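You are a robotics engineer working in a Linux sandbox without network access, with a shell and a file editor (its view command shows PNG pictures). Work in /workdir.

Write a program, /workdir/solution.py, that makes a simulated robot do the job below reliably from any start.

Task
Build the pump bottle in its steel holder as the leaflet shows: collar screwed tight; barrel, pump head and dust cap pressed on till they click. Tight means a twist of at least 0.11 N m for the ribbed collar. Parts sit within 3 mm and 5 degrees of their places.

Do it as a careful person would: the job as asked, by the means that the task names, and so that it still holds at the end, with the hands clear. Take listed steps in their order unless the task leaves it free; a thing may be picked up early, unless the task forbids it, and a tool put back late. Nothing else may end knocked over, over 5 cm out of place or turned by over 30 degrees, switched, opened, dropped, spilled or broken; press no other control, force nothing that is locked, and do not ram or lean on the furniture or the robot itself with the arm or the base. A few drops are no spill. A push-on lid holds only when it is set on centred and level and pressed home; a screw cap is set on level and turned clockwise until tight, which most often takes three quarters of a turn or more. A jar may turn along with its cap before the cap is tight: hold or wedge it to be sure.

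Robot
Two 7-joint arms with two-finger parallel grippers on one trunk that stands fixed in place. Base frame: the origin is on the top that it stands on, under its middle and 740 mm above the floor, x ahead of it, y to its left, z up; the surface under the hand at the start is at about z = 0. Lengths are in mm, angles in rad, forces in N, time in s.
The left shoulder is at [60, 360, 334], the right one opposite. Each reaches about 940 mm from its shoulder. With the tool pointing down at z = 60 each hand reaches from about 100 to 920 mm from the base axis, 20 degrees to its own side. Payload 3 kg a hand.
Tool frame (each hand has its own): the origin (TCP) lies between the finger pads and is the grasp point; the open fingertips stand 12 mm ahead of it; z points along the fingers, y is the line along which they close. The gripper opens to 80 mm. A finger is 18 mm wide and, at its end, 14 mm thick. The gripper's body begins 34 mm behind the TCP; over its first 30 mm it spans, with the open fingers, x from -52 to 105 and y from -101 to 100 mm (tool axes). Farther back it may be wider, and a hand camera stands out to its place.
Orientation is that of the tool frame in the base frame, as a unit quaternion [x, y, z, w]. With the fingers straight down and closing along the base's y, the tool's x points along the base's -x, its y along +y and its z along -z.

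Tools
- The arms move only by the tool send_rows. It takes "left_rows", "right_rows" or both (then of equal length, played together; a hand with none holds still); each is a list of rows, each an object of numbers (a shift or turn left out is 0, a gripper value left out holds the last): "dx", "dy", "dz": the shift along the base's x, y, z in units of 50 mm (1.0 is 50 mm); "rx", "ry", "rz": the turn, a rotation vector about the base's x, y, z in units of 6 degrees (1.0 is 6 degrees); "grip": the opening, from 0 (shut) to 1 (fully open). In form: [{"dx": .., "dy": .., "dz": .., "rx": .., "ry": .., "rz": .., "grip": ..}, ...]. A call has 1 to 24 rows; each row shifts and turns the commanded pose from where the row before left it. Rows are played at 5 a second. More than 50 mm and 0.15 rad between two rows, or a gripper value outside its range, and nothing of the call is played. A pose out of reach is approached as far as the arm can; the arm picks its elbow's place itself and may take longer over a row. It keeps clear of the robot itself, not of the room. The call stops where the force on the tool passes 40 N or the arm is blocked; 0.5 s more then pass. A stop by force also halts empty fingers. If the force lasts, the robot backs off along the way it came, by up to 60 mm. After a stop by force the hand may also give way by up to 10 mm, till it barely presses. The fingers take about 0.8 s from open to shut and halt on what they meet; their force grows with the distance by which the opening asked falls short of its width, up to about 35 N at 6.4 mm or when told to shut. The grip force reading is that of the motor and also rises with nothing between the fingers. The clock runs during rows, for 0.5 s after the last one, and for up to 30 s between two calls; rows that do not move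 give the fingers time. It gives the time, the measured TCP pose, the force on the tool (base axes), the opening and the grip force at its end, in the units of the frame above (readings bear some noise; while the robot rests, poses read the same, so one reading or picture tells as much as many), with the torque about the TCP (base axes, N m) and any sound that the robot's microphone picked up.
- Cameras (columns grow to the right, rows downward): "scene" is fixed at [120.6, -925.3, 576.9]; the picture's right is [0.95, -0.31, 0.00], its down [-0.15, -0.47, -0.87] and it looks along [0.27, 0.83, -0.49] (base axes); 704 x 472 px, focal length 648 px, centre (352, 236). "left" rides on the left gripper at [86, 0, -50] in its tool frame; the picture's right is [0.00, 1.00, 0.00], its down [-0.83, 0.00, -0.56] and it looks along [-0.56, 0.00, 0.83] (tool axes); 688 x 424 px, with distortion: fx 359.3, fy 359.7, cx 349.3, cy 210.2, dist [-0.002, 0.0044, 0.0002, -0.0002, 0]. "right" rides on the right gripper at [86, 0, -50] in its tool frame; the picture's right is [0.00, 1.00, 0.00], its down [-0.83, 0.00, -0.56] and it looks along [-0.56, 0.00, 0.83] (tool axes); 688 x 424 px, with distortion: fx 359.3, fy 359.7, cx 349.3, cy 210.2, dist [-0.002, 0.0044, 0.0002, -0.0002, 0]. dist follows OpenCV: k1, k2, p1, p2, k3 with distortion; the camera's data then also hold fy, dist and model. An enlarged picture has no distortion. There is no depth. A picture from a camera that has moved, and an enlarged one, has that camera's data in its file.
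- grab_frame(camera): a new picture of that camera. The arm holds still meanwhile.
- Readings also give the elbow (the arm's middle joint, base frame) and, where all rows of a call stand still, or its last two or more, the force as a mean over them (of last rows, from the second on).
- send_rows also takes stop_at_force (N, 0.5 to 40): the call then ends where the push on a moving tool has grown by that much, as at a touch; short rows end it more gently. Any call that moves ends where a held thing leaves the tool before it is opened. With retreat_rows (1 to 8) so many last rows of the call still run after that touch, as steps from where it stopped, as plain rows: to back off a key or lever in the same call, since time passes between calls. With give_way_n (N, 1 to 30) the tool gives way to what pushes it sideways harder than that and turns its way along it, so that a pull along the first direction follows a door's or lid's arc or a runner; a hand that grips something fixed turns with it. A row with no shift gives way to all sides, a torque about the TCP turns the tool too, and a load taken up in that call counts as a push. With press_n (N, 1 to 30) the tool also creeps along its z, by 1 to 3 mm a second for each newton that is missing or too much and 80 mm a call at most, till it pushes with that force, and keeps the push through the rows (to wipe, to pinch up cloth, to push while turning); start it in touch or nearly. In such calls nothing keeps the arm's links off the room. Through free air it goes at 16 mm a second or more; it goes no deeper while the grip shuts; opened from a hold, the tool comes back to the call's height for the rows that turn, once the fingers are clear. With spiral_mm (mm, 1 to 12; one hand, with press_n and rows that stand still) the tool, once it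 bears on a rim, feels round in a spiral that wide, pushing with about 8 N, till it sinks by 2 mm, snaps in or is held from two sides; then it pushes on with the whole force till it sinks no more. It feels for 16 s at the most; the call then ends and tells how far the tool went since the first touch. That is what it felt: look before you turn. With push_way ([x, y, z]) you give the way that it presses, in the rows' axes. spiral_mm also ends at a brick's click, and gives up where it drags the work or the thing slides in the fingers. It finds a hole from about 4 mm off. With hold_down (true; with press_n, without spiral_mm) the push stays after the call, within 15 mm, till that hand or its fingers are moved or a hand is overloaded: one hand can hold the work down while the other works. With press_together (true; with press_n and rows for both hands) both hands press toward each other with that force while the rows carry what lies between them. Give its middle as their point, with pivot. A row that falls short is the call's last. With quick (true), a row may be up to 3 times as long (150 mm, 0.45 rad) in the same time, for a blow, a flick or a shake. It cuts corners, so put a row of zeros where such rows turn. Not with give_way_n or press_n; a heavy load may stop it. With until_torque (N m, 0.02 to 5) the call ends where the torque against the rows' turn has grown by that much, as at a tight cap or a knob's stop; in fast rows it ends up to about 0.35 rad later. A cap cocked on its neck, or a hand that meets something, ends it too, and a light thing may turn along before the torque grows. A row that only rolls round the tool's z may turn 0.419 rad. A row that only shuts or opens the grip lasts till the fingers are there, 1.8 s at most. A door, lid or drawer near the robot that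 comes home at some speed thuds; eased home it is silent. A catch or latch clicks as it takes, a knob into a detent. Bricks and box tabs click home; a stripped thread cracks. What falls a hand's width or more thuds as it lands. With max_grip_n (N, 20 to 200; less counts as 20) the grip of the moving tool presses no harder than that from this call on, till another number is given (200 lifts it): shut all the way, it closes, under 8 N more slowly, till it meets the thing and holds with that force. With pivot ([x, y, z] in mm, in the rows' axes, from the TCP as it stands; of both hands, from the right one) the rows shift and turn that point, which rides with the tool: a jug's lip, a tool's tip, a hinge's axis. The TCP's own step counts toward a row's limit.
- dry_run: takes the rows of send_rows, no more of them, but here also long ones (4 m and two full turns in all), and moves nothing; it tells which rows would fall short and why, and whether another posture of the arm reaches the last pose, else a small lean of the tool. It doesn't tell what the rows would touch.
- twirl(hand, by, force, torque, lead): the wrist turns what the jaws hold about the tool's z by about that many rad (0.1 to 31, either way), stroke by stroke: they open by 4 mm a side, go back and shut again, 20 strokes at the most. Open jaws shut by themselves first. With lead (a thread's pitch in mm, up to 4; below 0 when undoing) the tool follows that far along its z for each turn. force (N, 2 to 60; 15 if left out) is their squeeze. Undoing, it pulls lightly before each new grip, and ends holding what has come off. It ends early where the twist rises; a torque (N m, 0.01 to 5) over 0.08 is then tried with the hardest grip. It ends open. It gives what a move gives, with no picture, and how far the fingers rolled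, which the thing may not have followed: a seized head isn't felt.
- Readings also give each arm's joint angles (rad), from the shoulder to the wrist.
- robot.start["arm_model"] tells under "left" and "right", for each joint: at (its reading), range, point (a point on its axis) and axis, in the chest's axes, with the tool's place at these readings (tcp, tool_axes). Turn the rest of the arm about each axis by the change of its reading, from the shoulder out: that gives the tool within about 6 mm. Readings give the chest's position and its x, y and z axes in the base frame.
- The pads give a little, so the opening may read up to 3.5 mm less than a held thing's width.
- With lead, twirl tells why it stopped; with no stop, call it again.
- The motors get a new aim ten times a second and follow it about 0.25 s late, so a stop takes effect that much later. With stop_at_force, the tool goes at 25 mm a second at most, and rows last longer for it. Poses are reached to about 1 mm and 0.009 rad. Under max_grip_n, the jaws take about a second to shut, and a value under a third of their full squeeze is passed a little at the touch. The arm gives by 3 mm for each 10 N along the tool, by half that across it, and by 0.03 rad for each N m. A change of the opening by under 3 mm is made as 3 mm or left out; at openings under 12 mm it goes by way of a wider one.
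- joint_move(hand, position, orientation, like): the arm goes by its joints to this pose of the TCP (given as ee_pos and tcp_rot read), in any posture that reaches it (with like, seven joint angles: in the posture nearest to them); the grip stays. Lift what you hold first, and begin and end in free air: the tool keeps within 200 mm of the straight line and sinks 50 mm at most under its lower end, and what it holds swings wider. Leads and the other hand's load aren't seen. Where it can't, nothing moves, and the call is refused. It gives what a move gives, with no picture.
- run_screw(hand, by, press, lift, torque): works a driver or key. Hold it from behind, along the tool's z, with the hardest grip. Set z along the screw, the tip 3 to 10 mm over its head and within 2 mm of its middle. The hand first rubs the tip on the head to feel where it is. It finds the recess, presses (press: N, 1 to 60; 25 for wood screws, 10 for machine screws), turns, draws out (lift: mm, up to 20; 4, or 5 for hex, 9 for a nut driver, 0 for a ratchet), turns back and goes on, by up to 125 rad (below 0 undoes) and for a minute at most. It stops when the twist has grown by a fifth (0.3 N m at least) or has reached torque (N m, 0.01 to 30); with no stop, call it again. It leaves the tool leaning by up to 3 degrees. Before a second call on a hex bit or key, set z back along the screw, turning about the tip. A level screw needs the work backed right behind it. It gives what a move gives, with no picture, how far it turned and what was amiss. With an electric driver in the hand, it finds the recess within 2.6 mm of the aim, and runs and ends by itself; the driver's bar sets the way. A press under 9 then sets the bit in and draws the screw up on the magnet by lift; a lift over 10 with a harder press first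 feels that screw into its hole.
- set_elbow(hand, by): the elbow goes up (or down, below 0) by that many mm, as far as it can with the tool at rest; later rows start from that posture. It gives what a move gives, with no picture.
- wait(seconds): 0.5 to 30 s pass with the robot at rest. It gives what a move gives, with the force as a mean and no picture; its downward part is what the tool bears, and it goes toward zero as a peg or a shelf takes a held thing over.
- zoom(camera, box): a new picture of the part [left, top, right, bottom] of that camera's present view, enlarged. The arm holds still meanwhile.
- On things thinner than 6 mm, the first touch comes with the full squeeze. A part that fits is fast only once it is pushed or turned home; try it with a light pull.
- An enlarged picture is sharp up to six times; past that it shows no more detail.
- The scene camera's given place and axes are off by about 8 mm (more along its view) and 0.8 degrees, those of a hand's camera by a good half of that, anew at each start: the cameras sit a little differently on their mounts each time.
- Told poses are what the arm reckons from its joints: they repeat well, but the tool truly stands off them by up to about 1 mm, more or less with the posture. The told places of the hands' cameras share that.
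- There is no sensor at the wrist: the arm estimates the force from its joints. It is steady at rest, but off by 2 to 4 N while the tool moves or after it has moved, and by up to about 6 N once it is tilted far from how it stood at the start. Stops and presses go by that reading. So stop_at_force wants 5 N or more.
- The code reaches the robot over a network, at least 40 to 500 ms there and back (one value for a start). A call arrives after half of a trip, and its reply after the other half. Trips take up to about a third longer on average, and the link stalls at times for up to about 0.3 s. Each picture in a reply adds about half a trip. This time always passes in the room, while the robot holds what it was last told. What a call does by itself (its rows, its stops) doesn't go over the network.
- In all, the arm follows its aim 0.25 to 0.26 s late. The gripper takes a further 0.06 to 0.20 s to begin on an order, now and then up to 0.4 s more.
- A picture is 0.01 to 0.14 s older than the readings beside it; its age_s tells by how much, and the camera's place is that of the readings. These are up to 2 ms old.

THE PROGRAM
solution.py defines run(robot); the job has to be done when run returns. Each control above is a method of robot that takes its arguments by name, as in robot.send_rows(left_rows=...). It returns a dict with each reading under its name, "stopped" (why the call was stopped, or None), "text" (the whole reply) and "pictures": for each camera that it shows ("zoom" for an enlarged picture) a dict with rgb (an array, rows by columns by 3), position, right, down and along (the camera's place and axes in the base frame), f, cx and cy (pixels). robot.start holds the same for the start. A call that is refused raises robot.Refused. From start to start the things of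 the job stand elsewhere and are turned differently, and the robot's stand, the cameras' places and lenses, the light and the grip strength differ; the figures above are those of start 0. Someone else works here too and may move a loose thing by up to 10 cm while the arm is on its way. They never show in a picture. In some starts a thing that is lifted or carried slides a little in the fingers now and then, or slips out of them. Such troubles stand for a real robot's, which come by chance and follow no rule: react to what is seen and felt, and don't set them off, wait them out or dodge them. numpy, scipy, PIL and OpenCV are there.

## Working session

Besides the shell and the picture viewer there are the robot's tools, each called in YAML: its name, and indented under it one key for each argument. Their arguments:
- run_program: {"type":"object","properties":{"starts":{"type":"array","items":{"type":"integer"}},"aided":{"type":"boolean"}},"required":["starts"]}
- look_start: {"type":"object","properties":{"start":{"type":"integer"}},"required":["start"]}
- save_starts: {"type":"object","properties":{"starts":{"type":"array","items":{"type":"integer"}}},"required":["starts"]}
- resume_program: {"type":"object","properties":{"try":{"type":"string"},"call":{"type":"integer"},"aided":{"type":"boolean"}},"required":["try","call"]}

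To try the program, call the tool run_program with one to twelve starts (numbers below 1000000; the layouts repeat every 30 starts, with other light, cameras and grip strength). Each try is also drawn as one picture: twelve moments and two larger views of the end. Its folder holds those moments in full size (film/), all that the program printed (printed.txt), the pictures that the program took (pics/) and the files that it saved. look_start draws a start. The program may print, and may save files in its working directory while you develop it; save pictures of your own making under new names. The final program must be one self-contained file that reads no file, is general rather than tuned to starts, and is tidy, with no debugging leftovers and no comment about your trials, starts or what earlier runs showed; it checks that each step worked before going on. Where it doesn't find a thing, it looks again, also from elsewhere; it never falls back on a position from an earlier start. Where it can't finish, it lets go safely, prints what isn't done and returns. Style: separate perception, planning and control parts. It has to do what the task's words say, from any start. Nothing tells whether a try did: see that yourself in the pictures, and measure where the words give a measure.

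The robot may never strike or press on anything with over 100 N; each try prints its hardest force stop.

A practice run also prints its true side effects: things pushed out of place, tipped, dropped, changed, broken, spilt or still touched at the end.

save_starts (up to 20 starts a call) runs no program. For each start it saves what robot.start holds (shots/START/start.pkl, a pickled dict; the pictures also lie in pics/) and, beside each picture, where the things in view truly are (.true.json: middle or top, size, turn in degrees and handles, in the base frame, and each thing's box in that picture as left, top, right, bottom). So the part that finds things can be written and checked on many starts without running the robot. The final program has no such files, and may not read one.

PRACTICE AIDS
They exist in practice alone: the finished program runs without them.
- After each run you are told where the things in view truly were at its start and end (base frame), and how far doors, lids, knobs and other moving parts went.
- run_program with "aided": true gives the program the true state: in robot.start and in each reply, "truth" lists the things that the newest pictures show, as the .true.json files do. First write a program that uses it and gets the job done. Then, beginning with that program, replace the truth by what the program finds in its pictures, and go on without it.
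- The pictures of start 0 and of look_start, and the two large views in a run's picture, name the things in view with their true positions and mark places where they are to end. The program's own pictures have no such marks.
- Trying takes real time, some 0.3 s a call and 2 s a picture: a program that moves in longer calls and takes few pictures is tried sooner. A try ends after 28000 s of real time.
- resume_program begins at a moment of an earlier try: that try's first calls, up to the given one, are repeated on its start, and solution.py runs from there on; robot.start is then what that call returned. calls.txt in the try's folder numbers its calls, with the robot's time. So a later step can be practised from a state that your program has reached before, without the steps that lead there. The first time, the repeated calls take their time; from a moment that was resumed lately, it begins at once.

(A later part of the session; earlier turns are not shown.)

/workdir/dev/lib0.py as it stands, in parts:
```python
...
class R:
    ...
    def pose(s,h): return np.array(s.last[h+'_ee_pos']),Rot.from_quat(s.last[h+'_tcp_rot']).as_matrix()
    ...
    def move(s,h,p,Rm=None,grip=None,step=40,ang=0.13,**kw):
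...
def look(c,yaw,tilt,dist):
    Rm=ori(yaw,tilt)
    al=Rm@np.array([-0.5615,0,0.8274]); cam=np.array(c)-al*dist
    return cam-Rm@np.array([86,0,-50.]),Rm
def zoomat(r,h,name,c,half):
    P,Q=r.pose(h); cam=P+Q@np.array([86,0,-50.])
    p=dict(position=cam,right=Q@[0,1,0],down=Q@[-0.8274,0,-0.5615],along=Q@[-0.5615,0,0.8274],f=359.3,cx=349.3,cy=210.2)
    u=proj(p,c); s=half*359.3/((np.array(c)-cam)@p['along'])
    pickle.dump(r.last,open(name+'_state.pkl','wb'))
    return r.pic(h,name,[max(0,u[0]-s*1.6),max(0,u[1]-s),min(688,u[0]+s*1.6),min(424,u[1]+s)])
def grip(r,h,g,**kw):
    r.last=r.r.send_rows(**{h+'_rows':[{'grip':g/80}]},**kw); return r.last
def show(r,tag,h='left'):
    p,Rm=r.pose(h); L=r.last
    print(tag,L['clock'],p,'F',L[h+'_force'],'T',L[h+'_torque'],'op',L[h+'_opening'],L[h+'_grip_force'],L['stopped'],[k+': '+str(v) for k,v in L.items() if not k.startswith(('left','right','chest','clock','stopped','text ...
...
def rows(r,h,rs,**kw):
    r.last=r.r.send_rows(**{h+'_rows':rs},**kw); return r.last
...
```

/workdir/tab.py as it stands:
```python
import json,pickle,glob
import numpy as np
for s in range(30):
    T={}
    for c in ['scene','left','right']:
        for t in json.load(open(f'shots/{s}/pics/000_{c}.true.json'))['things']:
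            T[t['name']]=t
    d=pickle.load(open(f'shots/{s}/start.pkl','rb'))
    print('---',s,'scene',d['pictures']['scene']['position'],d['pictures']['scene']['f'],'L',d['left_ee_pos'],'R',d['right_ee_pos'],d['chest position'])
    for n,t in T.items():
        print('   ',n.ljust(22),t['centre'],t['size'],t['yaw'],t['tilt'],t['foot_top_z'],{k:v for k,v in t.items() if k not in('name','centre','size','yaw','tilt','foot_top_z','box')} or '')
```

```bash
cd /workdir; python3 tab.py | head -80; cat shots/22/pics/*scene*.true.json 2>/dev/null | head -100 || ls -R shots/22
```

```text
--- 0 scene [ 120.6 -925.3  576.9] 648.4 L [556.2, -62.5, 349.9] R [394.6, -428.9, 348.7] [0.1, -0.1, 334.1]
    steel bottle holder    [380.0, -191.0, 18.0] [80.0, 80.0, 18.0] 132.0 0 [9.0, 27.0] 
    bottle foot            [365.0, -76.0, 24.0] [40.0, 40.0, 29.0] -77.0 0 [9.0, 38.0] 
    piston                 [274.0, -106.0, 16.0] [32.0, 32.0, 14.0] -143.0 0 [9.0, 24.0] 
    pump                   [277.0, -199.0, 32.0] [24.0, 24.0, 46.0] 29.0 0 [9.0, 55.0] 
    frosted barrel         [479.0, -172.0, 29.0] [40.0, 40.0, 90.0] -118.0 90 [9.0, 49.0] 
    ribbed collar          [377.0, -400.0, 21.0] [40.0, 40.0, 24.0] 16.0 0 [9.0, 33.0] 
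    pump head              [493.0, -341.0, 22.0] [24.0, 27.0, 26.0] 38.0 0 [9.0, 35.0] 
    dust cap               [450.0, -416.0, 27.0] [40.0, 40.0, 36.0] 78.0 0 [9.0, 45.0] 
    pump bottle leaflet    [629.0, -220.0, 133.0] [420.0, 193.0, 265.0] -90.0 0 [0.0, 265.0] 
    pump kit board         [387.0, -220.0, 12.0] [560.0, 270.0, 23.0] -90.0 0 [0.0, 23.0] 
--- 1 scene [ -5.  204.7 788.1] 485.5 L [478.4, -80.8, 359.1] R [399.4, -472.4, 340.7] [-0.0, 0.1, 334.0]
    steel bottle holder    [281.0, -227.0, 18.0] [80.0, 80.0, 18.0] 104.0 0 [9.0, 27.0] 
    bottle foot            [236.0, -135.0, 24.0] [40.0, 40.0, 29.0] -134.0 0 [9.0, 38.0] 
    piston                 [269.0, 17.0, 16.0] [32.0, 32.0, 14.0] -56.0 0 [9.0, 24.0] 
    pump                   [238.0, -305.0, 32.0] [24.0, 24.0, 46.0] 152.0 0 [9.0, 55.0] 
    frosted barrel         [335.0, -116.0, 29.0] [40.0, 40.0, 90.0] -85.0 90 [9.0, 49.0] 
    ribbed collar          [225.0, -412.0, 21.0] [40.0, 40.0, 24.0] -3.0 0 [9.0, 33.0] 
    pump head              [399.0, -355.0, 22.0] [24.0, 27.0, 26.0] 135.0 0 [9.0, 35.0] 
    dust cap               [326.0, -421.0, 27.0] [40.0, 40.0, 36.0] -109.0 0 [9.0, 45.0] 
    pump bottle leaflet    [529.0, -220.0, 133.0] [420.0, 193.0, 265.0] -90.0 0 [0.0, 265.0] 
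    pump kit board         [287.0, -220.0, 12.0] [560.0, 270.0, 23.0] -90.0 0 [0.0, 23.0] 
--- 2 scene [-50.  328.  766.3] 622.8 L [644.7, 32.4, 325.8] R [436.0, -342.8, 315.8] [0.2, 0.0, 334.0]
    steel bottle holder    [323.0, -107.0, 18.0] [80.0, 80.0, 18.0] 178.0 0 [9.0, 27.0] 
    bottle foot            [375.0, 6.0, 24.0] [40.0, 40.0, 29.0] -111.0 0 [9.0, 38.0] 
    piston                 [246.0, 28.0, 14.0] [32.0, 32.0, 14.0] -123.0 29 [-3.0, 31.0] 
    pump                   [368.0, -278.0, 32.0] [24.0, 24.0, 46.0] 100.0 0 [9.0, 55.0] 
    frosted barrel         [488.0, -112.0, 29.0] [40.0, 40.0, 90.0] 177.0 90 [9.0, 49.0] 
    ribbed collar          [296.0, -315.0, 21.0] [40.0, 40.0, 24.0] -101.0 0 [9.0, 33.0] 
    pump head              [500.0, -245.0, 22.0] [24.0, 27.0, 26.0] 75.0 0 [9.0, 35.0] 
    dust cap               [375.0, -210.0, 27.0] [40.0, 40.0, 36.0] 13.0 0 [9.0, 45.0] 
    pump bottle leaflet    [629.0, -120.0, 133.0] [420.0, 193.0, 265.0] -90.0 0 [0.0, 265.0] 
    pump kit board         [387.0, -120.0, 12.0] [560.0, 270.0, 23.0] -90.0 0 [0.0, 23.0] 
--- 3 scene [-74.4 367.6 606.5] 648.4 L [580.7, -1.2, 312.3] R [394.0, -461.3, 342.6] [-0.0, -0.0, 333.8]
    steel bottle holder    [363.0, -269.0, 18.0] [80.0, 80.0, 18.0] 92.0 0 [9.0, 27.0] 
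    bottle foot            [313.0, -96.0, 24.0] [40.0, 40.0, 29.0] -112.0 0 [9.0, 38.0] 
    piston                 [274.0, -272.0, 16.0] [32.0, 32.0, 14.0] -63.0 0 [9.0, 24.0] 
    pump                   [381.0, -85.0, 32.0] [24.0, 24.0, 46.0] 98.0 0 [9.0, 55.0] 
    frosted barrel         [483.0, -269.0, 29.0] [40.0, 40.0, 90.0] 40.0 90 [9.0, 49.0] 
    ribbed collar          [302.0, -166.0, 21.0] [40.0, 40.0, 24.0] -81.0 0 [9.0, 33.0] 
    pump head              [411.0, -373.0, 22.0] [24.0, 27.0, 26.0] -38.0 0 [9.0, 35.0] 
    dust cap               [326.0, -382.0, 27.0] [40.0, 40.0, 36.0] -107.0 0 [9.0, 45.0] 
    pump bottle leaflet    [629.0, -220.0, 133.0] [420.0, 193.0, 265.0] -90.0 0 [0.0, 265.0] 
    pump kit board         [387.0, -220.0, 12.0] [560.0, 270.0, 23.0] -90.0 0 [0.0, 23.0] 
--- 4 scene [  17.1 -976.   868. ] 648.4 L [562.5, 149.1, 249.8] R [475.0, -348.6, 298.1] [-0.0, 0.1, 334.1]
    steel bottle holder    [316.0, -143.0, 18.0] [80.0, 80.0, 18.0] 21.0 0 [9.0, 27.0] 
    bottle foot            [325.0, -22.0, 24.0] [40.0, 40.0, 29.0] 91.0 0 [9.0, 38.0] 
    piston                 [423.0, 104.0, 16.0] [32.0, 32.0, 14.0] 167.0 0 [9.0, 24.0] 
    pump                   [363.0, -231.0, 32.0] [24.0, 24.0, 46.0] -105.0 0 [9.0, 55.0] 
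    frosted barrel         [433.0, -123.0, 29.0] [40.0, 40.0, 90.0] 42.0 90 [9.0, 49.0] 
    ribbed collar          [340.0, -289.0, 21.0] [40.0, 40.0, 24.0] 68.0 0 [9.0, 33.0] 
    pump head              [471.0, -40.0, 22.0] [24.0, 27.0, 26.0] 171.0 0 [9.0, 35.0] 
    dust cap               [442.0, -325.0, 27.0] [40.0, 40.0, 36.0] -90.0 0 [9.0, 45.0] 
    pump bottle leaflet    [629.0, -120.0, 133.0] [420.0, 193.0, 265.0] -90.0 0 [0.0, 265.0] 
    pump kit board         [387.0, -120.0, 12.0] [560.0, 270.0, 23.0] -90.0 0 [0.0, 23.0] 
--- 5 scene [-126.4  335.9  814.1] 613.3 L [573.1, 105.4, 321.2] R [554.5, -348.5, 337.6] [-0.0, 0.0, 334.1]
    steel bottle holder    [278.0, -15.0, 18.0] [80.0, 80.0, 18.0] -180.0 0 [9.0, 27.0] 
    bottle foot            [249.0, -168.0, 24.0] [40.0, 40.0, 29.0] 82.0 0 [9.0, 38.0] 
    piston                 [171.0, -23.0, 16.0] [32.0, 32.0, 14.0] 6.0 0 [9.0, 24.0] 
    pump                   [317.0, -278.0, 32.0] [24.0, 24.0, 46.0] -85.0 0 [9.0, 55.0] 
    frosted barrel         [334.0, -138.0, 29.0] [40.0, 40.0, 90.0] -56.0 90 [9.0, 49.0] 
    ribbed collar          [187.0, -119.0, 21.0] [40.0, 40.0, 24.0] -89.0 0 [9.0, 33.0] 
    pump head              [379.0, 12.0, 22.0] [24.0, 27.0, 26.0] 74.0 0 [9.0, 35.0] 
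    dust cap               [379.0, -267.0, 27.0] [40.0, 40.0, 36.0] 140.0 0 [9.0, 45.0] 
    pump bottle leaflet    [529.0, -70.0, 133.0] [420.0, 193.0, 265.0] -90.0 0 [0.0, 265.0] 
--- 6 scene [-153.8  314.3  807.5] 469.7 L [510.3, 96.3, 346.0] R [461.1, -351.4, 307.6] [-0.1, -0.1, 334.1]
    steel bottle holder    [216.0, -156.0, 18.0] [80.0, 80.0, 18.0] -46.0 0 [9.0, 27.0] 
    bottle foot            [181.0, -40.0, 24.0] [40.0, 40.0, 29.0] 28.0 0 [9.0, 38.0] 
    piston                 [171.0, 149.0, 16.0] [32.0, 32.0, 14.0] -53.0 0 [9.0, 24.0] 
    pump                   [207.0, -308.0, 32.0] [24.0, 24.0, 46.0] -175.0 0 [9.0, 55.0] 
    frosted barrel         [311.0, -21.0, 29.0] [40.0, 40.0, 90.0] -163.0 90 [9.0, 49.0] 
    ribbed collar          [281.0, -299.0, 21.0] [40.0, 40.0, 24.0] -167.0 0 [9.0, 33.0] 
    pump head              [352.0, -119.0, 22.0] [24.0, 27.0, 26.0] -126.0 0 [9.0, 35.0] 
    dust cap               [380.0, -310.0, 27.0] [40.0, 40.0, 36.0] -21.0 0 [9.0, 45.0] 
    pump bottle leaflet    [529.0, -120.0, 133.0] [420.0, 193.0, 265.0] -90.0 0 [0.0, 265.0] 
    pump kit board         [287.0, -120.0, 12.0] [560.0, 270.0, 23.0] -90.0 0 [0.0, 23.0] 
--- 7 scene [  -8.7 -770.   624.3] 564.9 L [555.7, 68.4, 336.7] R [517.4, -388.5, 310.1] [0.1, -0.1, 334.0]
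    steel bottle holder    [289.0, -202.0, 18.0] [80.0, 80.0, 18.0] 112.0 0 [9.0, 27.0] 
    bottle foot            [373.0, -100.0, 24.0] [40.0, 40.0, 29.0] 7.0 0 [9.0, 38.0] 
    piston                 [435.0, 114.0, 7.0] [32.0, 32.0, 14.0] -125.0 0 [0.0, 15.0] 
{"time_s": 0.0, "things": [{"name": "steel bottle holder", "centre": [247.0, -120.0, 18.0], "size": [80.0, 80.0, 18.0], "yaw": -90.0, "tilt": 0, "foot_top_z": [9.0, 27.0], "box": [297, 291, 350, 340]}, {"name": "bottle foot", "centre": [227.0, 64.0, 24.0], "size": [40.0, 40.0, 29.0], "yaw": 114.0, "tilt": 0, "foot_top_z": [9.0, 38.0], "box": [233, 394, 264, 427]}, {"name": "piston", "centre": [162.0, -91.0, 16.0], "size": [32.0, 32.0, 14.0], "yaw": 65.0, "tilt": 0, "foot_top_z": [9.0, 24.0], "box": [344, 348, 366, 371]}, {"name": "pump", "centre": [279.0, -45.0, 32.0], "size": [24.0, 24.0, 46.0], "yaw": -55.0, "tilt": 0, "foot_top_z": [9.0, 55.0], "box": [266, 322, 283, 343]}, {"name": "frosted barrel", "centre": [337.0, 30.0, 54.0], "size": [40.0, 40.0, 90.0], "yaw": -90.0, "tilt": 0, "foot_top_z": [9.0, 99.0], "box": [189, 313, 226, 365]}, {"name": "ribbed collar", "centre": [214.0, -208.0, 21.0], "size": [40.0, 40.0, 24.0], "yaw": 121.0, "tilt": 0, "foot_top_z": [9.0, 33.0], "box": [362, 276, 388, 303]}, {"name": "pump head", "centre": [337.0, -33.0, 22.0], "size": [24.0, 27.0, 26.0], "yaw": 131.0, "tilt": 0, "foot_top_z": [9.0, 35.0], "box": [231, 309, 251, 331]}, {"name": "dust cap", "centre": [270.0, -318.0, 27.0], "size": [40.0, 40.0, 36.0], "yaw": -117.0, "tilt": 0, "foot_top_z": [9.0, 45.0], "box": [376, 212, 401, 243]}, {"name": "pump bottle leaflet", "centre": [529.0, -120.0, 133.0], "size": [420.0, 193.0, 265.0], "yaw": -90.0, "tilt": 0, "foot_top_z": [0.0, 265.0], "box": [15, 35, 320, 347]}, {"name":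 "pump kit board", "centre": [287.0, -120.0, 12.0], "size": [560.0, 270.0, 23.0], "yaw": -90.0, "tilt": 0, "foot_top_z": [0.0, 23.0], "box": [106, 170, 471, 472]}]}Traceback (most recent call last):
  File "/workdir/tab.py", line 11, in <module>
    print('   ',n.ljust(22),t['centre'],t['size'],t['yaw'],t['tilt'],t['foot_top_z'],{k:v for k,v in t.items() if k not in('name','centre','size','yaw','tilt','foot_top_z','box')} or '')
    ~~~~~^^^^^^^^^^^^^^^^^^^^^^^^^^^^^^^^^^^^^^^^^^^^^^^^^^^^^^^^^^^^^^^^^^^^^^^^^^^^^^^^^^^^^^^^^^^^^^^^^^^^^^^^^^^^^^^^^^^^^^^^^^^^^^^^^^^^^^^^^^^^^^^^^^^^^^^^^^^^^^^^^^^^^^^^^^^^^^^^^
BrokenPipeError: [Errno 32] Broken pipe
```

```bash
cd /workdir; cat dev/lib0.py > solution.py; cat >> solution.py <<'EOF'
def st(r,tag):
    o=r.r.grab_frame(camera='right')
    print('   ',tag,[(t['name'].split()[-1],t['centre'],t['yaw'],t['tilt'],t['foot_top_z']) for t in o['truth'] if t['name'].split()[-1] in('holder','foot','barrel','collar','pump','head','cap')])
def run(robot):
    r=R.__new__(R); r.r=robot
    r.last=robot.wait(seconds=0.5); show(r,'start'); st(r,'start')
    for k in range(10):
        rows(r,'left',[{'rz':-2.5}]*2,press_n=8,until_torque=0.15); show(r,'turn%d'%k); print(r.last['text'][:300].replace('\n',' | ') if k==0 else '', r.last['left_joint angles']); st(r,'')
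        if r.last['stopped']: break
EOF
```

```text
(no output)
```

resume_program:
  try: "013_start22"
  call: 88
  aided: true

```text
start 22: the program ran to its end; ended at 135 s after 12 calls; force stops 1, the hardest at 57 N; side effects: pump collar is still touched; dispenser leaflet is still touched; picture: runs/014_start22/film.png
truly, at the start (base frame, mm): steel bottle holder middle [247.0, -120.0, 18.0], turned -90.0 degrees; bottle foot middle [227.0, 64.0, 24.0], turned 114.0 degrees; piston middle [162.0, -91.0, 16.0], turned 65.0 degrees; pump middle [279.0, -45.0, 32.0], turned -55.0 degrees; frosted barrel middle [337.0, 30.0, 54.0], turned -90.0 degrees; ribbed collar middle [214.0, -208.0, 21.0], turned 121.0 degrees; pump head middle [337.0, -33.0, 22.0], turned 131.0 degrees; dust cap middle [270.0, -318.0, 27.0], turned -117.0 degrees; pump bottle leaflet middle [529.0, -120.0, 133.0], turned -90.0 degrees; pump kit board middle [287.0, -120.0, 12.0], turned -90.0 degrees
truly, at the end (base frame, mm): steel bottle holder middle [247.0, -120.0, 18.0], turned -90.0 degrees; bottle foot middle [247.0, -120.0, 34.0], turned 121.0 degrees; piston middle [247.0, -120.0, 50.0], turned 50.0 degrees; pump middle [247.0, -120.0, 130.0], turned -95.0 degrees; frosted barrel middle [247.0, -120.0, 82.0], turned -37.0 degrees; ribbed collar middle [247.0, -120.0, 131.0], turned -6.0 degrees; pump head middle [337.0, -33.0, 22.0], turned 131.0 degrees; dust cap middle [270.0, -318.0, 27.0], turned -117.0 degrees; pump kit board middle [287.0, -120.0, 12.0], turned -90.0 degrees; pump bottle leaflet middle [544.0, -103.0, 133.0], turned -87.0 degrees
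47.1 -120.3  134.7] F [0.7, -0.8, 6.8] T [-0.12, -0.16, 0.06] op 38.8 30.8 None ['stops so far: 1, the hardest at 57 N']
 [0.333, 0.356, 0.838, 2.328, -0.461, 0.62, -0.309]
     [('holder', [247.0, -120.0, 18.0], -90.0, 0, [9.0, 27.0]), ('foot', [247.0, -120.0, 33.0], 113.0, 0, [19.0, 48.0]), ('pump', [247.0, -121.0, 130.0], -104.0, 0, [107.0, 153.0]), ('barrel', [247.0, -120.0, 82.0], -46.0, 0, [37.0, 127.0]), ('collar', [247.0, -120.0, 131.0], 62.0, 0, [119.0, 143.0]), ('head', [337.0, -33.0, 22.0], 131.0, 0, [9.0, 35.0]), ('cap', [270.0, -318.0, 27.0], -117.0, 0, [9.0, 45.0])]
turn2 132.4 [ 247.4 -120.4  134.3] F [-1.5, -0.1, 7.7] T [-0.15, -0.1, 0.15] op 38.8 30.7 None ['stops so far: 1, the hardest at 57 N']
 [0.246, 0.398, 0.923, 2.321, -0.543, 0.642, -0.771]
     [('holder', [247.0, -120.0, 18.0], -90.0, 0, [9.0, 27.0]), ('foot', [247.0, -120.0, 33.0], 112.0, 0, [19.0, 48.0]), ('pump', [247.0, -120.0, 130.0], -105.0, 0, [107.0, 153.0]), ('barrel', [247.0, -120.0, 82.0], -46.0, 0, [37.0, 127.0]), ('collar', [247.0, -120.0, 131.0], 32.0, 0, [119.0, 143.0]), ('head', [337.0, -33.0, 22.0], 131.0, 0, [9.0, 35.0]), ('cap', [270.0, -318.0, 27.0], -117.0, 0, [9.0, 45.0])]
turn3 133.7 [ 247.1 -120.9  134. ] F [-1.0, 0.1, 6.8] T [-0.11, -0.13, -0.03] op 38.8 31.2 None ['stops so far: 1, the hardest at 57 N']
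 [0.164, 0.456, 1.007, 2.309, -0.635, 0.681, -1.237]
     [('holder', [247.0, -120.0, 18.0], -90.0, 0, [9.0, 27.0]), ('foot', [247.0, -120.0, 33.0], 111.0, 0, [19.0, 48.0]), ('pump', [247.0, -121.0, 130.0], -105.0, 0, [107.0, 153.0]), ('barrel', [247.0, -120.0, 82.0], -47.0, 0, [37.0, 127.0]), ('collar', [247.0, -121.0, 130.0], 2.0, 0, [118.0, 142.0]), ('head', [337.0, -33.0, 22.0], 131.0, 0, [9.0, 35.0]), ('cap', [270.0, -318.0, 27.0], -117.0, 0, [9.0, 45.0])]
turn4 135.0 [ 247.2 -119.9  134.2] F [-1.1, 0.8, 1.1] T [-0.33, -0.11, 0.18] op 39.1 30.9 stopped in row 2 (left hand): the torque grew by the amount asked; the commanded pose is now the measured one ['stops so far: 1, the hardest at 57 N']
 [0.141, 0.464, 1.026, 2.314, -0.656, 0.681, -1.347]
     [('holder', [247.0, -120.0, 18.0], -90.0, 0, [9.0, 27.0]), ('foot', [247.0, -120.0, 34.0], 121.0, 0, [19.0, 48.0]), ('pump', [247.0, -120.0, 130.0], -95.0, 0, [107.0, 153.0]), ('barrel', [247.0, -120.0, 82.0], -37.0, 0, [37.0, 127.0]), ('collar', [247.0, -120.0, 130.0], -5.0, 0, [118.0, 143.0]), ('head', [337.0, -33.0, 22.0], 131.0, 0, [9.0, 35.0]), ('cap', [270.0, -318.0, 27.0], -117.0, 0, [9.0, 45.0])]
```

```bash
cd /workdir; cat runs/014_start22/printed.txt | cut -c1-420 | head -20; ls runs/014_start22
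```

```text
start 128.4 [ 246.8 -120.6  135.2] F [1.0, 1.0, 7.0] T [-0.04, 0.19, 0.17] op 38.8 31.1 None ['stops so far: 1, the hardest at 57 N']
    start [('holder', [247.0, -120.0, 18.0], -90.0, 0, [9.0, 27.0]), ('foot', [247.0, -121.0, 33.0], 114.0, 0, [19.0, 48.0]), ('pump', [247.0, -121.0, 130.0], -103.0, 0, [107.0, 153.0]), ('barrel', [247.0, -121.0, 82.0], -44.0, 0, [37.0, 127.0]), ('collar', [247.0, -121.0, 131.0], 122.0, 0, [119.0, 143.0]), ('head', [337.0, -33.0, 22.0], 131.0, 0, [9.0, 35.0]), ('cap', [270.0, -318.0, 27.0], -117.0, 0, [9.0, 45.0])]
turn0 129.7 [ 247.1 -120.3  134.9] F [-1.3, -0.2, 7.4] T [0.05, -0.09, 0.13] op 38.8 30.8 None ['stops so far: 1, the hardest at 57 N']
clock: 129.7 | left_ee_pos: [247.1, -120.3, 134.9] | left_tcp_rot: [0.609, 0.793, -0.001, 0.001] | left_force: [-1.3, -0.2, 7.4] | left_torque: [0.05, -0.09, 0.13] | left_opening: 38.8 | left_grip_force: 30.8 | left_joint angles: [0.422, 0.323, 0.752, 2.335, -0.393, 0.6, 0.166] | left_elbow: [180.8, 243.8, 615.2] | r [0.422, 0.323, 0.752, 2.335, -0.393, 0.6, 0.166]
     [('holder', [247.0, -120.0, 18.0], -90.0, 0, [9.0, 27.0]), ('foot', [247.0, -120.0, 33.0], 113.0, 0, [19.0, 48.0]), ('pump', [248.0, -121.0, 130.0], -103.0, 0, [107.0, 153.0]), ('barrel', [247.0, -120.0, 82.0], -45.0, 0, [37.0, 127.0]), ('collar', [247.0, -121.0, 131.0], 92.0, 0, [119.0, 143.0]), ('head', [337.0, -33.0, 22.0], 131.0, 0, [9.0, 35.0]), ('cap', [270.0, -318.0, 27.0], -117.0, 0, [9.0, 45.0])]
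turn1 131.1 [ 247.1 -120.3  134.7] F [0.7, -0.8, 6.8] T [-0.12, -0.16, 0.06] op 38.8 30.8 None ['stops so far: 1, the hardest at 57 N']
 [0.333, 0.356, 0.838, 2.328, -0.461, 0.62, -0.309]
     [('holder', [247.0, -120.0, 18.0], -90.0, 0, [9.0, 27.0]), ('foot', [247.0, -120.0, 33.0], 113.0, 0, [19.0, 48.0]), ('pump', [247.0, -121.0, 130.0], -104.0, 0, [107.0, 153.0]), ('barrel', [247.0, -120.0, 82.0], -46.0, 0, [37.0, 127.0]), ('collar', [247.0, -120.0, 131.0], 62.0, 0, [119.0, 143.0]), ('head', [337.0, -33.0, 22.0], 131.0, 0, [9.0, 35.0]), ('cap', [270.0, -318.0, 27.0], -117.0, 0, [9.0, 45.0])]
turn2 132.4 [ 247.4 -120.4  134.3] F [-1.5, -0.1, 7.7] T [-0.15, -0.1, 0.15] op 38.8 30.7 None ['stops so far: 1, the hardest at 57 N']
 [0.246, 0.398, 0.923, 2.321, -0.543, 0.642, -0.771]
     [('holder', [247.0, -120.0, 18.0], -90.0, 0, [9.0, 27.0]), ('foot', [247.0, -120.0, 33.0], 112.0, 0, [19.0, 48.0]), ('pump', [247.0, -120.0, 130.0], -105.0, 0, [107.0, 153.0]), ('barrel', [247.0, -120.0, 82.0], -46.0, 0, [37.0, 127.0]), ('collar', [247.0, -120.0, 131.0], 32.0, 0, [119.0, 143.0]), ('head', [337.0, -33.0, 22.0], 131.0, 0, [9.0, 35.0]), ('cap', [270.0, -318.0, 27.0], -117.0, 0, [9.0, 45.0])]
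turn3 133.7 [ 247.1 -120.9  134. ] F [-1.0, 0.1, 6.8] T [-0.11, -0.13, -0.03] op 38.8 31.2 None ['stops so far: 1, the hardest at 57 N']
 [0.164, 0.456, 1.007, 2.309, -0.635, 0.681, -1.237]
     [('holder', [247.0, -120.0, 18.0], -90.0, 0, [9.0, 27.0]), ('foot', [247.0, -120.0, 33.0], 111.0, 0, [19.0, 48.0]), ('pump', [247.0, -121.0, 130.0], -105.0, 0, [107.0, 153.0]), ('barrel', [247.0, -120.0, 82.0], -47.0, 0, [37.0, 127.0]), ('collar', [247.0, -121.0, 130.0], 2.0, 0, [118.0, 142.0]), ('head', [337.0, -33.0, 22.0], 131.0, 0, [9.0, 35.0]), ('cap', [270.0, -318.0, 27.0], -117.0, 0, [9.0, 45.0])]
turn4 135.0 [ 247.2 -119.9  134.2] F [-1.1, 0.8, 1.1] T [-0.33, -0.11, 0.18] op 39.1 30.9 stopped in row 2 (left hand): the torque grew by the amount asked; the commanded pose is now the measured one ['stops so far: 1, the hardest at 57 N']
 [0.141, 0.464, 1.026, 2.314, -0.656, 0.681, -1.347]
     [('holder', [247.0, -120.0, 18.0], -90.0, 0, [9.0, 27.0]), ('foot', [247.0, -120.0, 34.0], 121.0, 0, [19.0, 48.0]), ('pump', [247.0, -120.0, 130.0], -95.0, 0, [107.0, 153.0]), ('barrel', [247.0, -120.0, 82.0], -37.0, 0, [37.0, 127.0]), ('collar', [247.0, -120.0, 130.0], -5.0, 0, [118.0, 143.0]), ('head', [337.0, -33.0, 22.0], 131.0, 0, [9.0, 35.0]), ('cap', [270.0, -318.0, 27.0], -117.0, 0, [9.0, 45.0])]
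calls.txt
film
film.png
pics
printed.txt
solution.py
```

```bash
cd /workdir; cat dev/lib0.py > solution.py; cat >> solution.py <<'EOF'
def st(r,tag):
    o=r.r.grab_frame(camera='right')
    print('   ',tag,[(t['name'].split()[-1],t['centre'][2],t['yaw'],t['tilt'],t['foot_top_z']) for t in o['truth'] if t['name'].split()[-1] in('holder','foot','barrel','collar')])
def run(robot):
    r=R.__new__(R); r.r=robot
    r.last=robot.wait(seconds=0.5); show(r,'start'); st(r,'start')
    for k in range(7):
        r.last=robot.twirl(hand='left',by=2.0,force=20,torque=0.2,lead=3); show(r,'twirl%d'%k); print([l for l in r.last['text'].split('\n') if not l.startswith(('left_','right_','chest','clock'))]); st(r,'')
EOF
```

```text
(no output)
```

resume_program:
  try: "013_start22"
  call: 88
  aided: true

```text
start 22: the program ran to its end; ended at 265 s after 16 calls; force stops 0; side effects: dispenser leaflet is still touched; picture: runs/015_start22/film.png
truly, at the start (base frame, mm): steel bottle holder middle [247.0, -120.0, 18.0], turned -90.0 degrees; bottle foot middle [227.0, 64.0, 24.0], turned 114.0 degrees; piston middle [162.0, -91.0, 16.0], turned 65.0 degrees; pump middle [279.0, -45.0, 32.0], turned -55.0 degrees; frosted barrel middle [337.0, 30.0, 54.0], turned -90.0 degrees; ribbed collar middle [214.0, -208.0, 21.0], turned 121.0 degrees; pump head middle [337.0, -33.0, 22.0], turned 131.0 degrees; dust cap middle [270.0, -318.0, 27.0], turned -117.0 degrees; pump bottle leaflet middle [529.0, -120.0, 133.0], turned -90.0 degrees; pump kit board middle [287.0, -120.0, 12.0], turned -90.0 degrees
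truly, at the end (base frame, mm): steel bottle holder middle [247.0, -120.0, 18.0], turned -90.0 degrees; bottle foot middle [247.0, -121.0, 34.0], turned 164.0 degrees; piston middle [247.0, -121.0, 50.0], turned 93.0 degrees; pump middle [247.0, -121.0, 130.0], turned -53.0 degrees; frosted barrel middle [247.0, -121.0, 82.0], turned 6.0 degrees; ribbed collar middle [247.0, -121.0, 131.0], turned 39.0 degrees; pump head middle [337.0, -33.0, 22.0], turned 131.0 degrees; dust cap middle [270.0, -318.0, 27.0], turned -117.0 degrees; pump kit board middle [287.0, -120.0, 12.0], turned -90.0 degrees; pump bottle leaflet middle [544.0, -103.0, 133.0], turned -87.0 degrees
] op 60.2 0.0 None ['stops so far: 1, the hardest at 57 N', 'fingers rolled: 2.007', 'strokes: 2']
['stops so far: 1, the hardest at 57 N', 'fingers rolled: 2.007', 'strokes: 2']
     [('holder', 18.0, -90.0, 0, [9.0, 27.0]), ('foot', 34.0, -1.0, 0, [19.0, 48.0]), ('barrel', 82.0, -160.0, 0, [37.0, 127.0]), ('collar', 131.0, -107.0, 0, [119.0, 143.0])]
twirl2 168.4 [ 246.8 -119.2  130.4] F [-2.0, -0.6, -0.2] T [0.14, -0.18, -0.02] op 59.8 0.1 None ['stops so far: 1, the hardest at 57 N', 'fingers rolled: 2.007', 'strokes: 2']
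['stops so far: 1, the hardest at 57 N', 'fingers rolled: 2.007', 'strokes: 2']
     [('holder', 18.0, -90.0, 0, [9.0, 27.0]), ('foot', 34.0, -116.0, 0, [19.0, 48.0]), ('barrel', 82.0, 86.0, 0, [37.0, 127.0]), ('collar', 131.0, 139.0, 0, [119.0, 143.0])]
twirl3 191.8 [ 246.2 -119.1  129.8] F [-1.4, -0.9, 0.1] T [0.2, -0.1, 0.03] op 60.9 0.1 None ['stops so far: 1, the hardest at 57 N', 'fingers rolled: 2.007', 'strokes: 3']
['stops so far: 1, the hardest at 57 N', 'fingers rolled: 2.007', 'strokes: 3']
     [('holder', 18.0, -90.0, 0, [9.0, 27.0]), ('foot', 34.0, 133.0, 0, [19.0, 48.0]), ('barrel', 82.0, -25.0, 0, [37.0, 127.0]), ('collar', 131.0, 25.0, 0, [119.0, 143.0])]
twirl4 215.8 [ 246.  -118.8  129.6] F [-2.2, 0.2, -0.4] T [-0.06, -0.21, 0.12] op 60.9 0.0 None ['stops so far: 1, the hardest at 57 N', 'fingers rolled: 2.007', 'strokes: 3']
['stops so far: 1, the hardest at 57 N', 'fingers rolled: 2.007', 'strokes: 3']
     [('holder', 18.0, -90.0, 0, [9.0, 27.0]), ('foot', 34.0, 24.0, 0, [19.0, 48.0]), ('barrel', 82.0, -134.0, 0, [37.0, 127.0]), ('collar', 131.0, -91.0, 0, [119.0, 143.0])]
twirl5 239.9 [ 245.5 -118.9  129.2] F [0.1, 1.3, -0.2] T [-0.21, 0.12, 0.19] op 60.9 0.0 None ['stops so far: 1, the hardest at 57 N', 'fingers rolled: 2.007', 'strokes: 3']
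['stops so far: 1, the hardest at 57 N', 'fingers rolled: 2.007', 'strokes: 3']
     [('holder', 18.0, -90.0, 0, [9.0, 27.0]), ('foot', 34.0, -91.0, 0, [19.0, 48.0]), ('barrel', 82.0, 111.0, 0, [37.0, 127.0]), ('collar', 131.0, 154.0, 0, [119.0, 143.0])]
twirl6 264.2 [ 245.3 -119.3  129.6] F [-2.0, -0.5, 0.1] T [0.2, -0.23, 0.09] op 61.2 0.1 None ['stops so far: 1, the hardest at 57 N', 'fingers rolled: 2.007', 'strokes: 3']
['stops so far: 1, the hardest at 57 N', 'fingers rolled: 2.007', 'strokes: 3']
     [('holder', 18.0, -90.0, 0, [9.0, 27.0]), ('foot', 34.0, 164.0, 0, [19.0, 48.0]), ('barrel', 82.0, 6.0, 0, [37.0, 127.0]), ('collar', 131.0, 39.0, 0, [119.0, 143.0])]
```

```bash
cd /workdir; cat runs/015_start22/printed.txt | cut -c1-600
```

```text
start 128.4 [ 246.8 -120.6  135.2] F [1.0, 1.0, 7.0] T [-0.04, 0.19, 0.17] op 38.8 31.1 None ['stops so far: 1, the hardest at 57 N']
    start [('holder', 18.0, -90.0, 0, [9.0, 27.0]), ('foot', 33.0, 114.0, 0, [19.0, 48.0]), ('barrel', 82.0, -44.0, 0, [37.0, 127.0]), ('collar', 131.0, 122.0, 0, [119.0, 143.0])]
twirl0 136.3 [ 247.5 -120.3  131.2] F [-1.3, 1.4, 0.6] T [-0.45, -0.15, 0.09] op 59.8 0.0 None ['stops so far: 1, the hardest at 57 N', 'fingers rolled: 2.007', 'strokes: 2']
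['stops so far: 1, the hardest at 57 N', 'fingers rolled: 2.007', 'strokes: 2']
     [('holder', 18.0, -90.0, 0, [9.0, 27.0]), ('foot', 34.0, 111.0, 0, [19.0, 48.0]), ('barrel', 82.0, -48.0, 0, [37.0, 127.0]), ('collar', 131.0, 8.0, 0, [119.0, 143.0])]
twirl1 145.2 [ 247.2 -119.3  130.8] F [-1.2, 0.5, -0.3] T [-0.08, -0.16, 0.01] op 60.2 0.0 None ['stops so far: 1, the hardest at 57 N', 'fingers rolled: 2.007', 'strokes: 2']
['stops so far: 1, the hardest at 57 N', 'fingers rolled: 2.007', 'strokes: 2']
     [('holder', 18.0, -90.0, 0, [9.0, 27.0]), ('foot', 34.0, -1.0, 0, [19.0, 48.0]), ('barrel', 82.0, -160.0, 0, [37.0, 127.0]), ('collar', 131.0, -107.0, 0, [119.0, 143.0])]
twirl2 168.4 [ 246.8 -119.2  130.4] F [-2.0, -0.6, -0.2] T [0.14, -0.18, -0.02] op 59.8 0.1 None ['stops so far: 1, the hardest at 57 N', 'fingers rolled: 2.007', 'strokes: 2']
['stops so far: 1, the hardest at 57 N', 'fingers rolled: 2.007', 'strokes: 2']
     [('holder', 18.0, -90.0, 0, [9.0, 27.0]), ('foot', 34.0, -116.0, 0, [19.0, 48.0]), ('barrel', 82.0, 86.0, 0, [37.0, 127.0]), ('collar', 131.0, 139.0, 0, [119.0, 143.0])]
twirl3 191.8 [ 246.2 -119.1  129.8] F [-1.4, -0.9, 0.1] T [0.2, -0.1, 0.03] op 60.9 0.1 None ['stops so far: 1, the hardest at 57 N', 'fingers rolled: 2.007', 'strokes: 3']
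['stops so far: 1, the hardest at 57 N', 'fingers rolled: 2.007', 'strokes: 3']
     [('holder', 18.0, -90.0, 0, [9.0, 27.0]), ('foot', 34.0, 133.0, 0, [19.0, 48.0]), ('barrel', 82.0, -25.0, 0, [37.0, 127.0]), ('collar', 131.0, 25.0, 0, [119.0, 143.0])]
twirl4 215.8 [ 246.  -118.8  129.6] F [-2.2, 0.2, -0.4] T [-0.06, -0.21, 0.12] op 60.9 0.0 None ['stops so far: 1, the hardest at 57 N', 'fingers rolled: 2.007', 'strokes: 3']
['stops so far: 1, the hardest at 57 N', 'fingers rolled: 2.007', 'strokes: 3']
     [('holder', 18.0, -90.0, 0, [9.0, 27.0]), ('foot', 34.0, 24.0, 0, [19.0, 48.0]), ('barrel', 82.0, -134.0, 0, [37.0, 127.0]), ('collar', 131.0, -91.0, 0, [119.0, 143.0])]
twirl5 239.9 [ 245.5 -118.9  129.2] F [0.1, 1.3, -0.2] T [-0.21, 0.12, 0.19] op 60.9 0.0 None ['stops so far: 1, the hardest at 57 N', 'fingers rolled: 2.007', 'strokes: 3']
['stops so far: 1, the hardest at 57 N', 'fingers rolled: 2.007', 'strokes: 3']
     [('holder', 18.0, -90.0, 0, [9.0, 27.0]), ('foot', 34.0, -91.0, 0, [19.0, 48.0]), ('barrel', 82.0, 111.0, 0, [37.0, 127.0]), ('collar', 131.0, 154.0, 0, [119.0, 143.0])]
twirl6 264.2 [ 245.3 -119.3  129.6] F [-2.0, -0.5, 0.1] T [0.2, -0.23, 0.09] op 61.2 0.1 None ['stops so far: 1, the hardest at 57 N', 'fingers rolled: 2.007', 'strokes: 3']
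['stops so far: 1, the hardest at 57 N', 'fingers rolled: 2.007', 'strokes: 3']
     [('holder', 18.0, -90.0, 0, [9.0, 27.0]), ('foot', 34.0, 164.0, 0, [19.0, 48.0]), ('barrel', 82.0, 6.0, 0, [37.0, 127.0]), ('collar', 131.0, 39.0, 0, [119.0, 143.0])]
```

```bash
cd /workdir; cat dev/lib0.py > solution.py; cat >> solution.py <<'EOF'
def st(r,tag):
    o=r.r.grab_frame(camera='right')
    T={t['name'].split()[-1]:t for t in o['truth']}
    print('   ',tag,'rel',(T['collar']['yaw']-T['barrel']['yaw'])%360,[(n,T[n]['centre'][2],T[n]['yaw'],T[n]['tilt'],T[n]['foot_top_z']) for n in('holder','foot','barrel','collar') if n in T])
def run(robot):
    r=R(robot) if 'left_ee_pos' in robot.start else None
    p,Rm=look([247,-120,100],120,-35,420); r.move('right',r.pose('right')[0]+[-10,-60,60]); r.move('right',p,Rm); show(r,'watch','right')
    st(r,'start')
    for s in range(3):
        rows(r,'left',[{}]*6,press_n=28); show(r,'press')
        for k in range(12):
            if r.last['left_joint angles'][6]<-2.3: break
            rows(r,'left',[{'rz':-2.5}]*2+[{}]*3,press_n=28); show(r,'turn%d'%k); st(r,'')
            if r.last['stopped']: break
        grip(r,'left',60); st(r,'open')
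        p=r.pose('left')[0]
        rows(r,'left',[{'rz':3.9}]*12); show(r,'back'); print(r.last['left_joint angles'])
        grip(r,'left',0)
    zoomat(r,'right','end',[247,-120,110],45)
EOF
```

```text
(no output)
```

resume_program:
  try: "013_start22"
  call: 88
  aided: true

```text
start 22: the program ran to its end; ended at 206 s after 69 calls; force stops 0; side effects: pump barrel is still touched; pump collar is still touched; pump engine is still touched; picture: runs/016_start22/film.png
truly, at the start (base frame, mm): steel bottle holder middle [247.0, -120.0, 18.0], turned -90.0 degrees; bottle foot middle [227.0, 64.0, 24.0], turned 114.0 degrees; piston middle [162.0, -91.0, 16.0], turned 65.0 degrees; pump middle [279.0, -45.0, 32.0], turned -55.0 degrees; frosted barrel middle [337.0, 30.0, 54.0], turned -90.0 degrees; ribbed collar middle [214.0, -208.0, 21.0], turned 121.0 degrees; pump head middle [337.0, -33.0, 22.0], turned 131.0 degrees; dust cap middle [270.0, -318.0, 27.0], turned -117.0 degrees; pump bottle leaflet middle [529.0, -120.0, 133.0], turned -90.0 degrees; pump kit board middle [287.0, -120.0, 12.0], turned -90.0 degrees
truly, at the end (base frame, mm): steel bottle holder middle [248.0, -122.0, 18.0], turned -90.0 degrees; bottle foot middle [248.0, -123.0, 33.0], turned -8.0 degrees; piston middle [247.0, -122.0, 50.0], turned -79.0 degrees; pump middle [247.0, -122.0, 129.0], turned 124.0 degrees; frosted barrel middle [247.0, -123.0, 81.0], turned -167.0 degrees; ribbed collar middle [247.0, -123.0, 129.0], turned 102.0 degrees; pump head middle [338.0, -33.0, 22.0], turned 131.0 degrees; dust cap middle [270.0, -318.0, 27.0], turned -117.0 degrees; pump kit board middle [287.0, -120.0, 12.0], turned -90.0 degrees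; pump bottle leaflet middle [544.0, -103.0, 133.0], turned -87.0 degrees
ardest at 57 N']
     rel 269.0 [('holder', 18.0, -90.0, 0, [9.0, 27.0]), ('foot', 33.0, 163.0, 0, [18.0, 48.0]), ('barrel', 81.0, 4.0, 0, [36.0, 126.0]), ('collar', 129.0, -87.0, 0, [117.0, 141.0])]
turn3 188.2 [ 248.2 -123.1  118. ] F [-2.1, 0.2, 28.5] T [0.08, 0.25, 0.02] op 39.1 31.4 None ['stops so far: 1, the hardest at 57 N']
     rel 269.0 [('holder', 18.0, -90.0, 0, [9.0, 27.0]), ('foot', 33.0, 133.0, 0, [18.0, 48.0]), ('barrel', 81.0, -26.0, 0, [36.0, 126.0]), ('collar', 129.0, -117.0, 0, [117.0, 141.0])]
turn4 190.1 [ 247.7 -122.6  118. ] F [-2.8, -0.5, 25.8] T [0.03, 0.38, -0.05] op 39.1 31.2 None ['stops so far: 1, the hardest at 57 N']
     rel 269.0 [('holder', 18.0, -90.0, 0, [9.0, 27.0]), ('foot', 33.0, 103.0, 0, [18.0, 48.0]), ('barrel', 81.0, -56.0, 0, [36.0, 127.0]), ('collar', 129.0, -147.0, 1, [117.0, 141.0])]
turn5 192.0 [ 247.2 -122.3  118.1] F [-4.0, 1.7, 29.1] T [0.26, 0.02, 0.0] op 39.1 31.8 None ['stops so far: 1, the hardest at 57 N']
     rel 269.0 [('holder', 18.0, -90.0, 0, [9.0, 27.0]), ('foot', 33.0, 73.0, 0, [18.0, 48.0]), ('barrel', 81.0, -86.0, 0, [36.0, 126.0]), ('collar', 129.0, -177.0, 0, [117.0, 141.0])]
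turn6 193.9 [ 247.3 -122.   118.1] F [-2.6, 2.5, 28.5] T [-0.09, 0.33, -0.09] op 39.1 30.7 None ['stops so far: 1, the hardest at 57 N']
     rel 269.0 [('holder', 18.0, -91.0, 0, [9.0, 27.0]), ('foot', 33.0, 43.0, 0, [18.0, 48.0]), ('barrel', 81.0, -116.0, 0, [36.0, 126.0]), ('collar', 129.0, 153.0, 0, [117.0, 141.0])]
turn7 195.9 [ 247.1 -121.9  118.2] F [-2.0, 1.6, 29.3] T [0.33, 0.06, 0.2] op 39.1 30.5 None ['stops so far: 1, the hardest at 57 N']
     rel 269.0 [('holder', 18.0, -91.0, 0, [9.0, 27.0]), ('foot', 33.0, 13.0, 0, [18.0, 48.0]), ('barrel', 81.0, -146.0, 0, [36.0, 126.0]), ('collar', 129.0, 123.0, 0, [117.0, 141.0])]
turn8 197.8 [ 247.3 -121.5  118.1] F [-1.3, 4.3, 28.1] T [0.19, -0.12, 0.03] op 39.1 30.7 None ['stops so far: 1, the hardest at 57 N']
     rel 269.0 [('holder', 18.0, -91.0, 0, [9.0, 27.0]), ('foot', 33.0, -17.0, 0, [18.0, 48.0]), ('barrel', 81.0, -176.0, 0, [36.0, 126.0]), ('collar', 129.0, 93.0, 0, [117.0, 141.0])]
    open rel 269.0 [('holder', 18.0, -91.0, 0, [9.0, 27.0]), ('foot', 34.0, -17.0, 0, [19.0, 48.0]), ('barrel', 82.0, -176.0, 0, [37.0, 127.0]), ('collar', 130.0, 93.0, 0, [117.0, 142.0])]
back 203.9 [ 248.4 -123.4  118.2] F [-2.2, 1.1, 23.2] T [-0.12, -0.21, -0.01] op 60.2 0.1 None ['stops so far: 1, the hardest at 57 N']
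[1.08, 0.278, 0.112, 2.342, -0.058, 0.515, 2.065]
```

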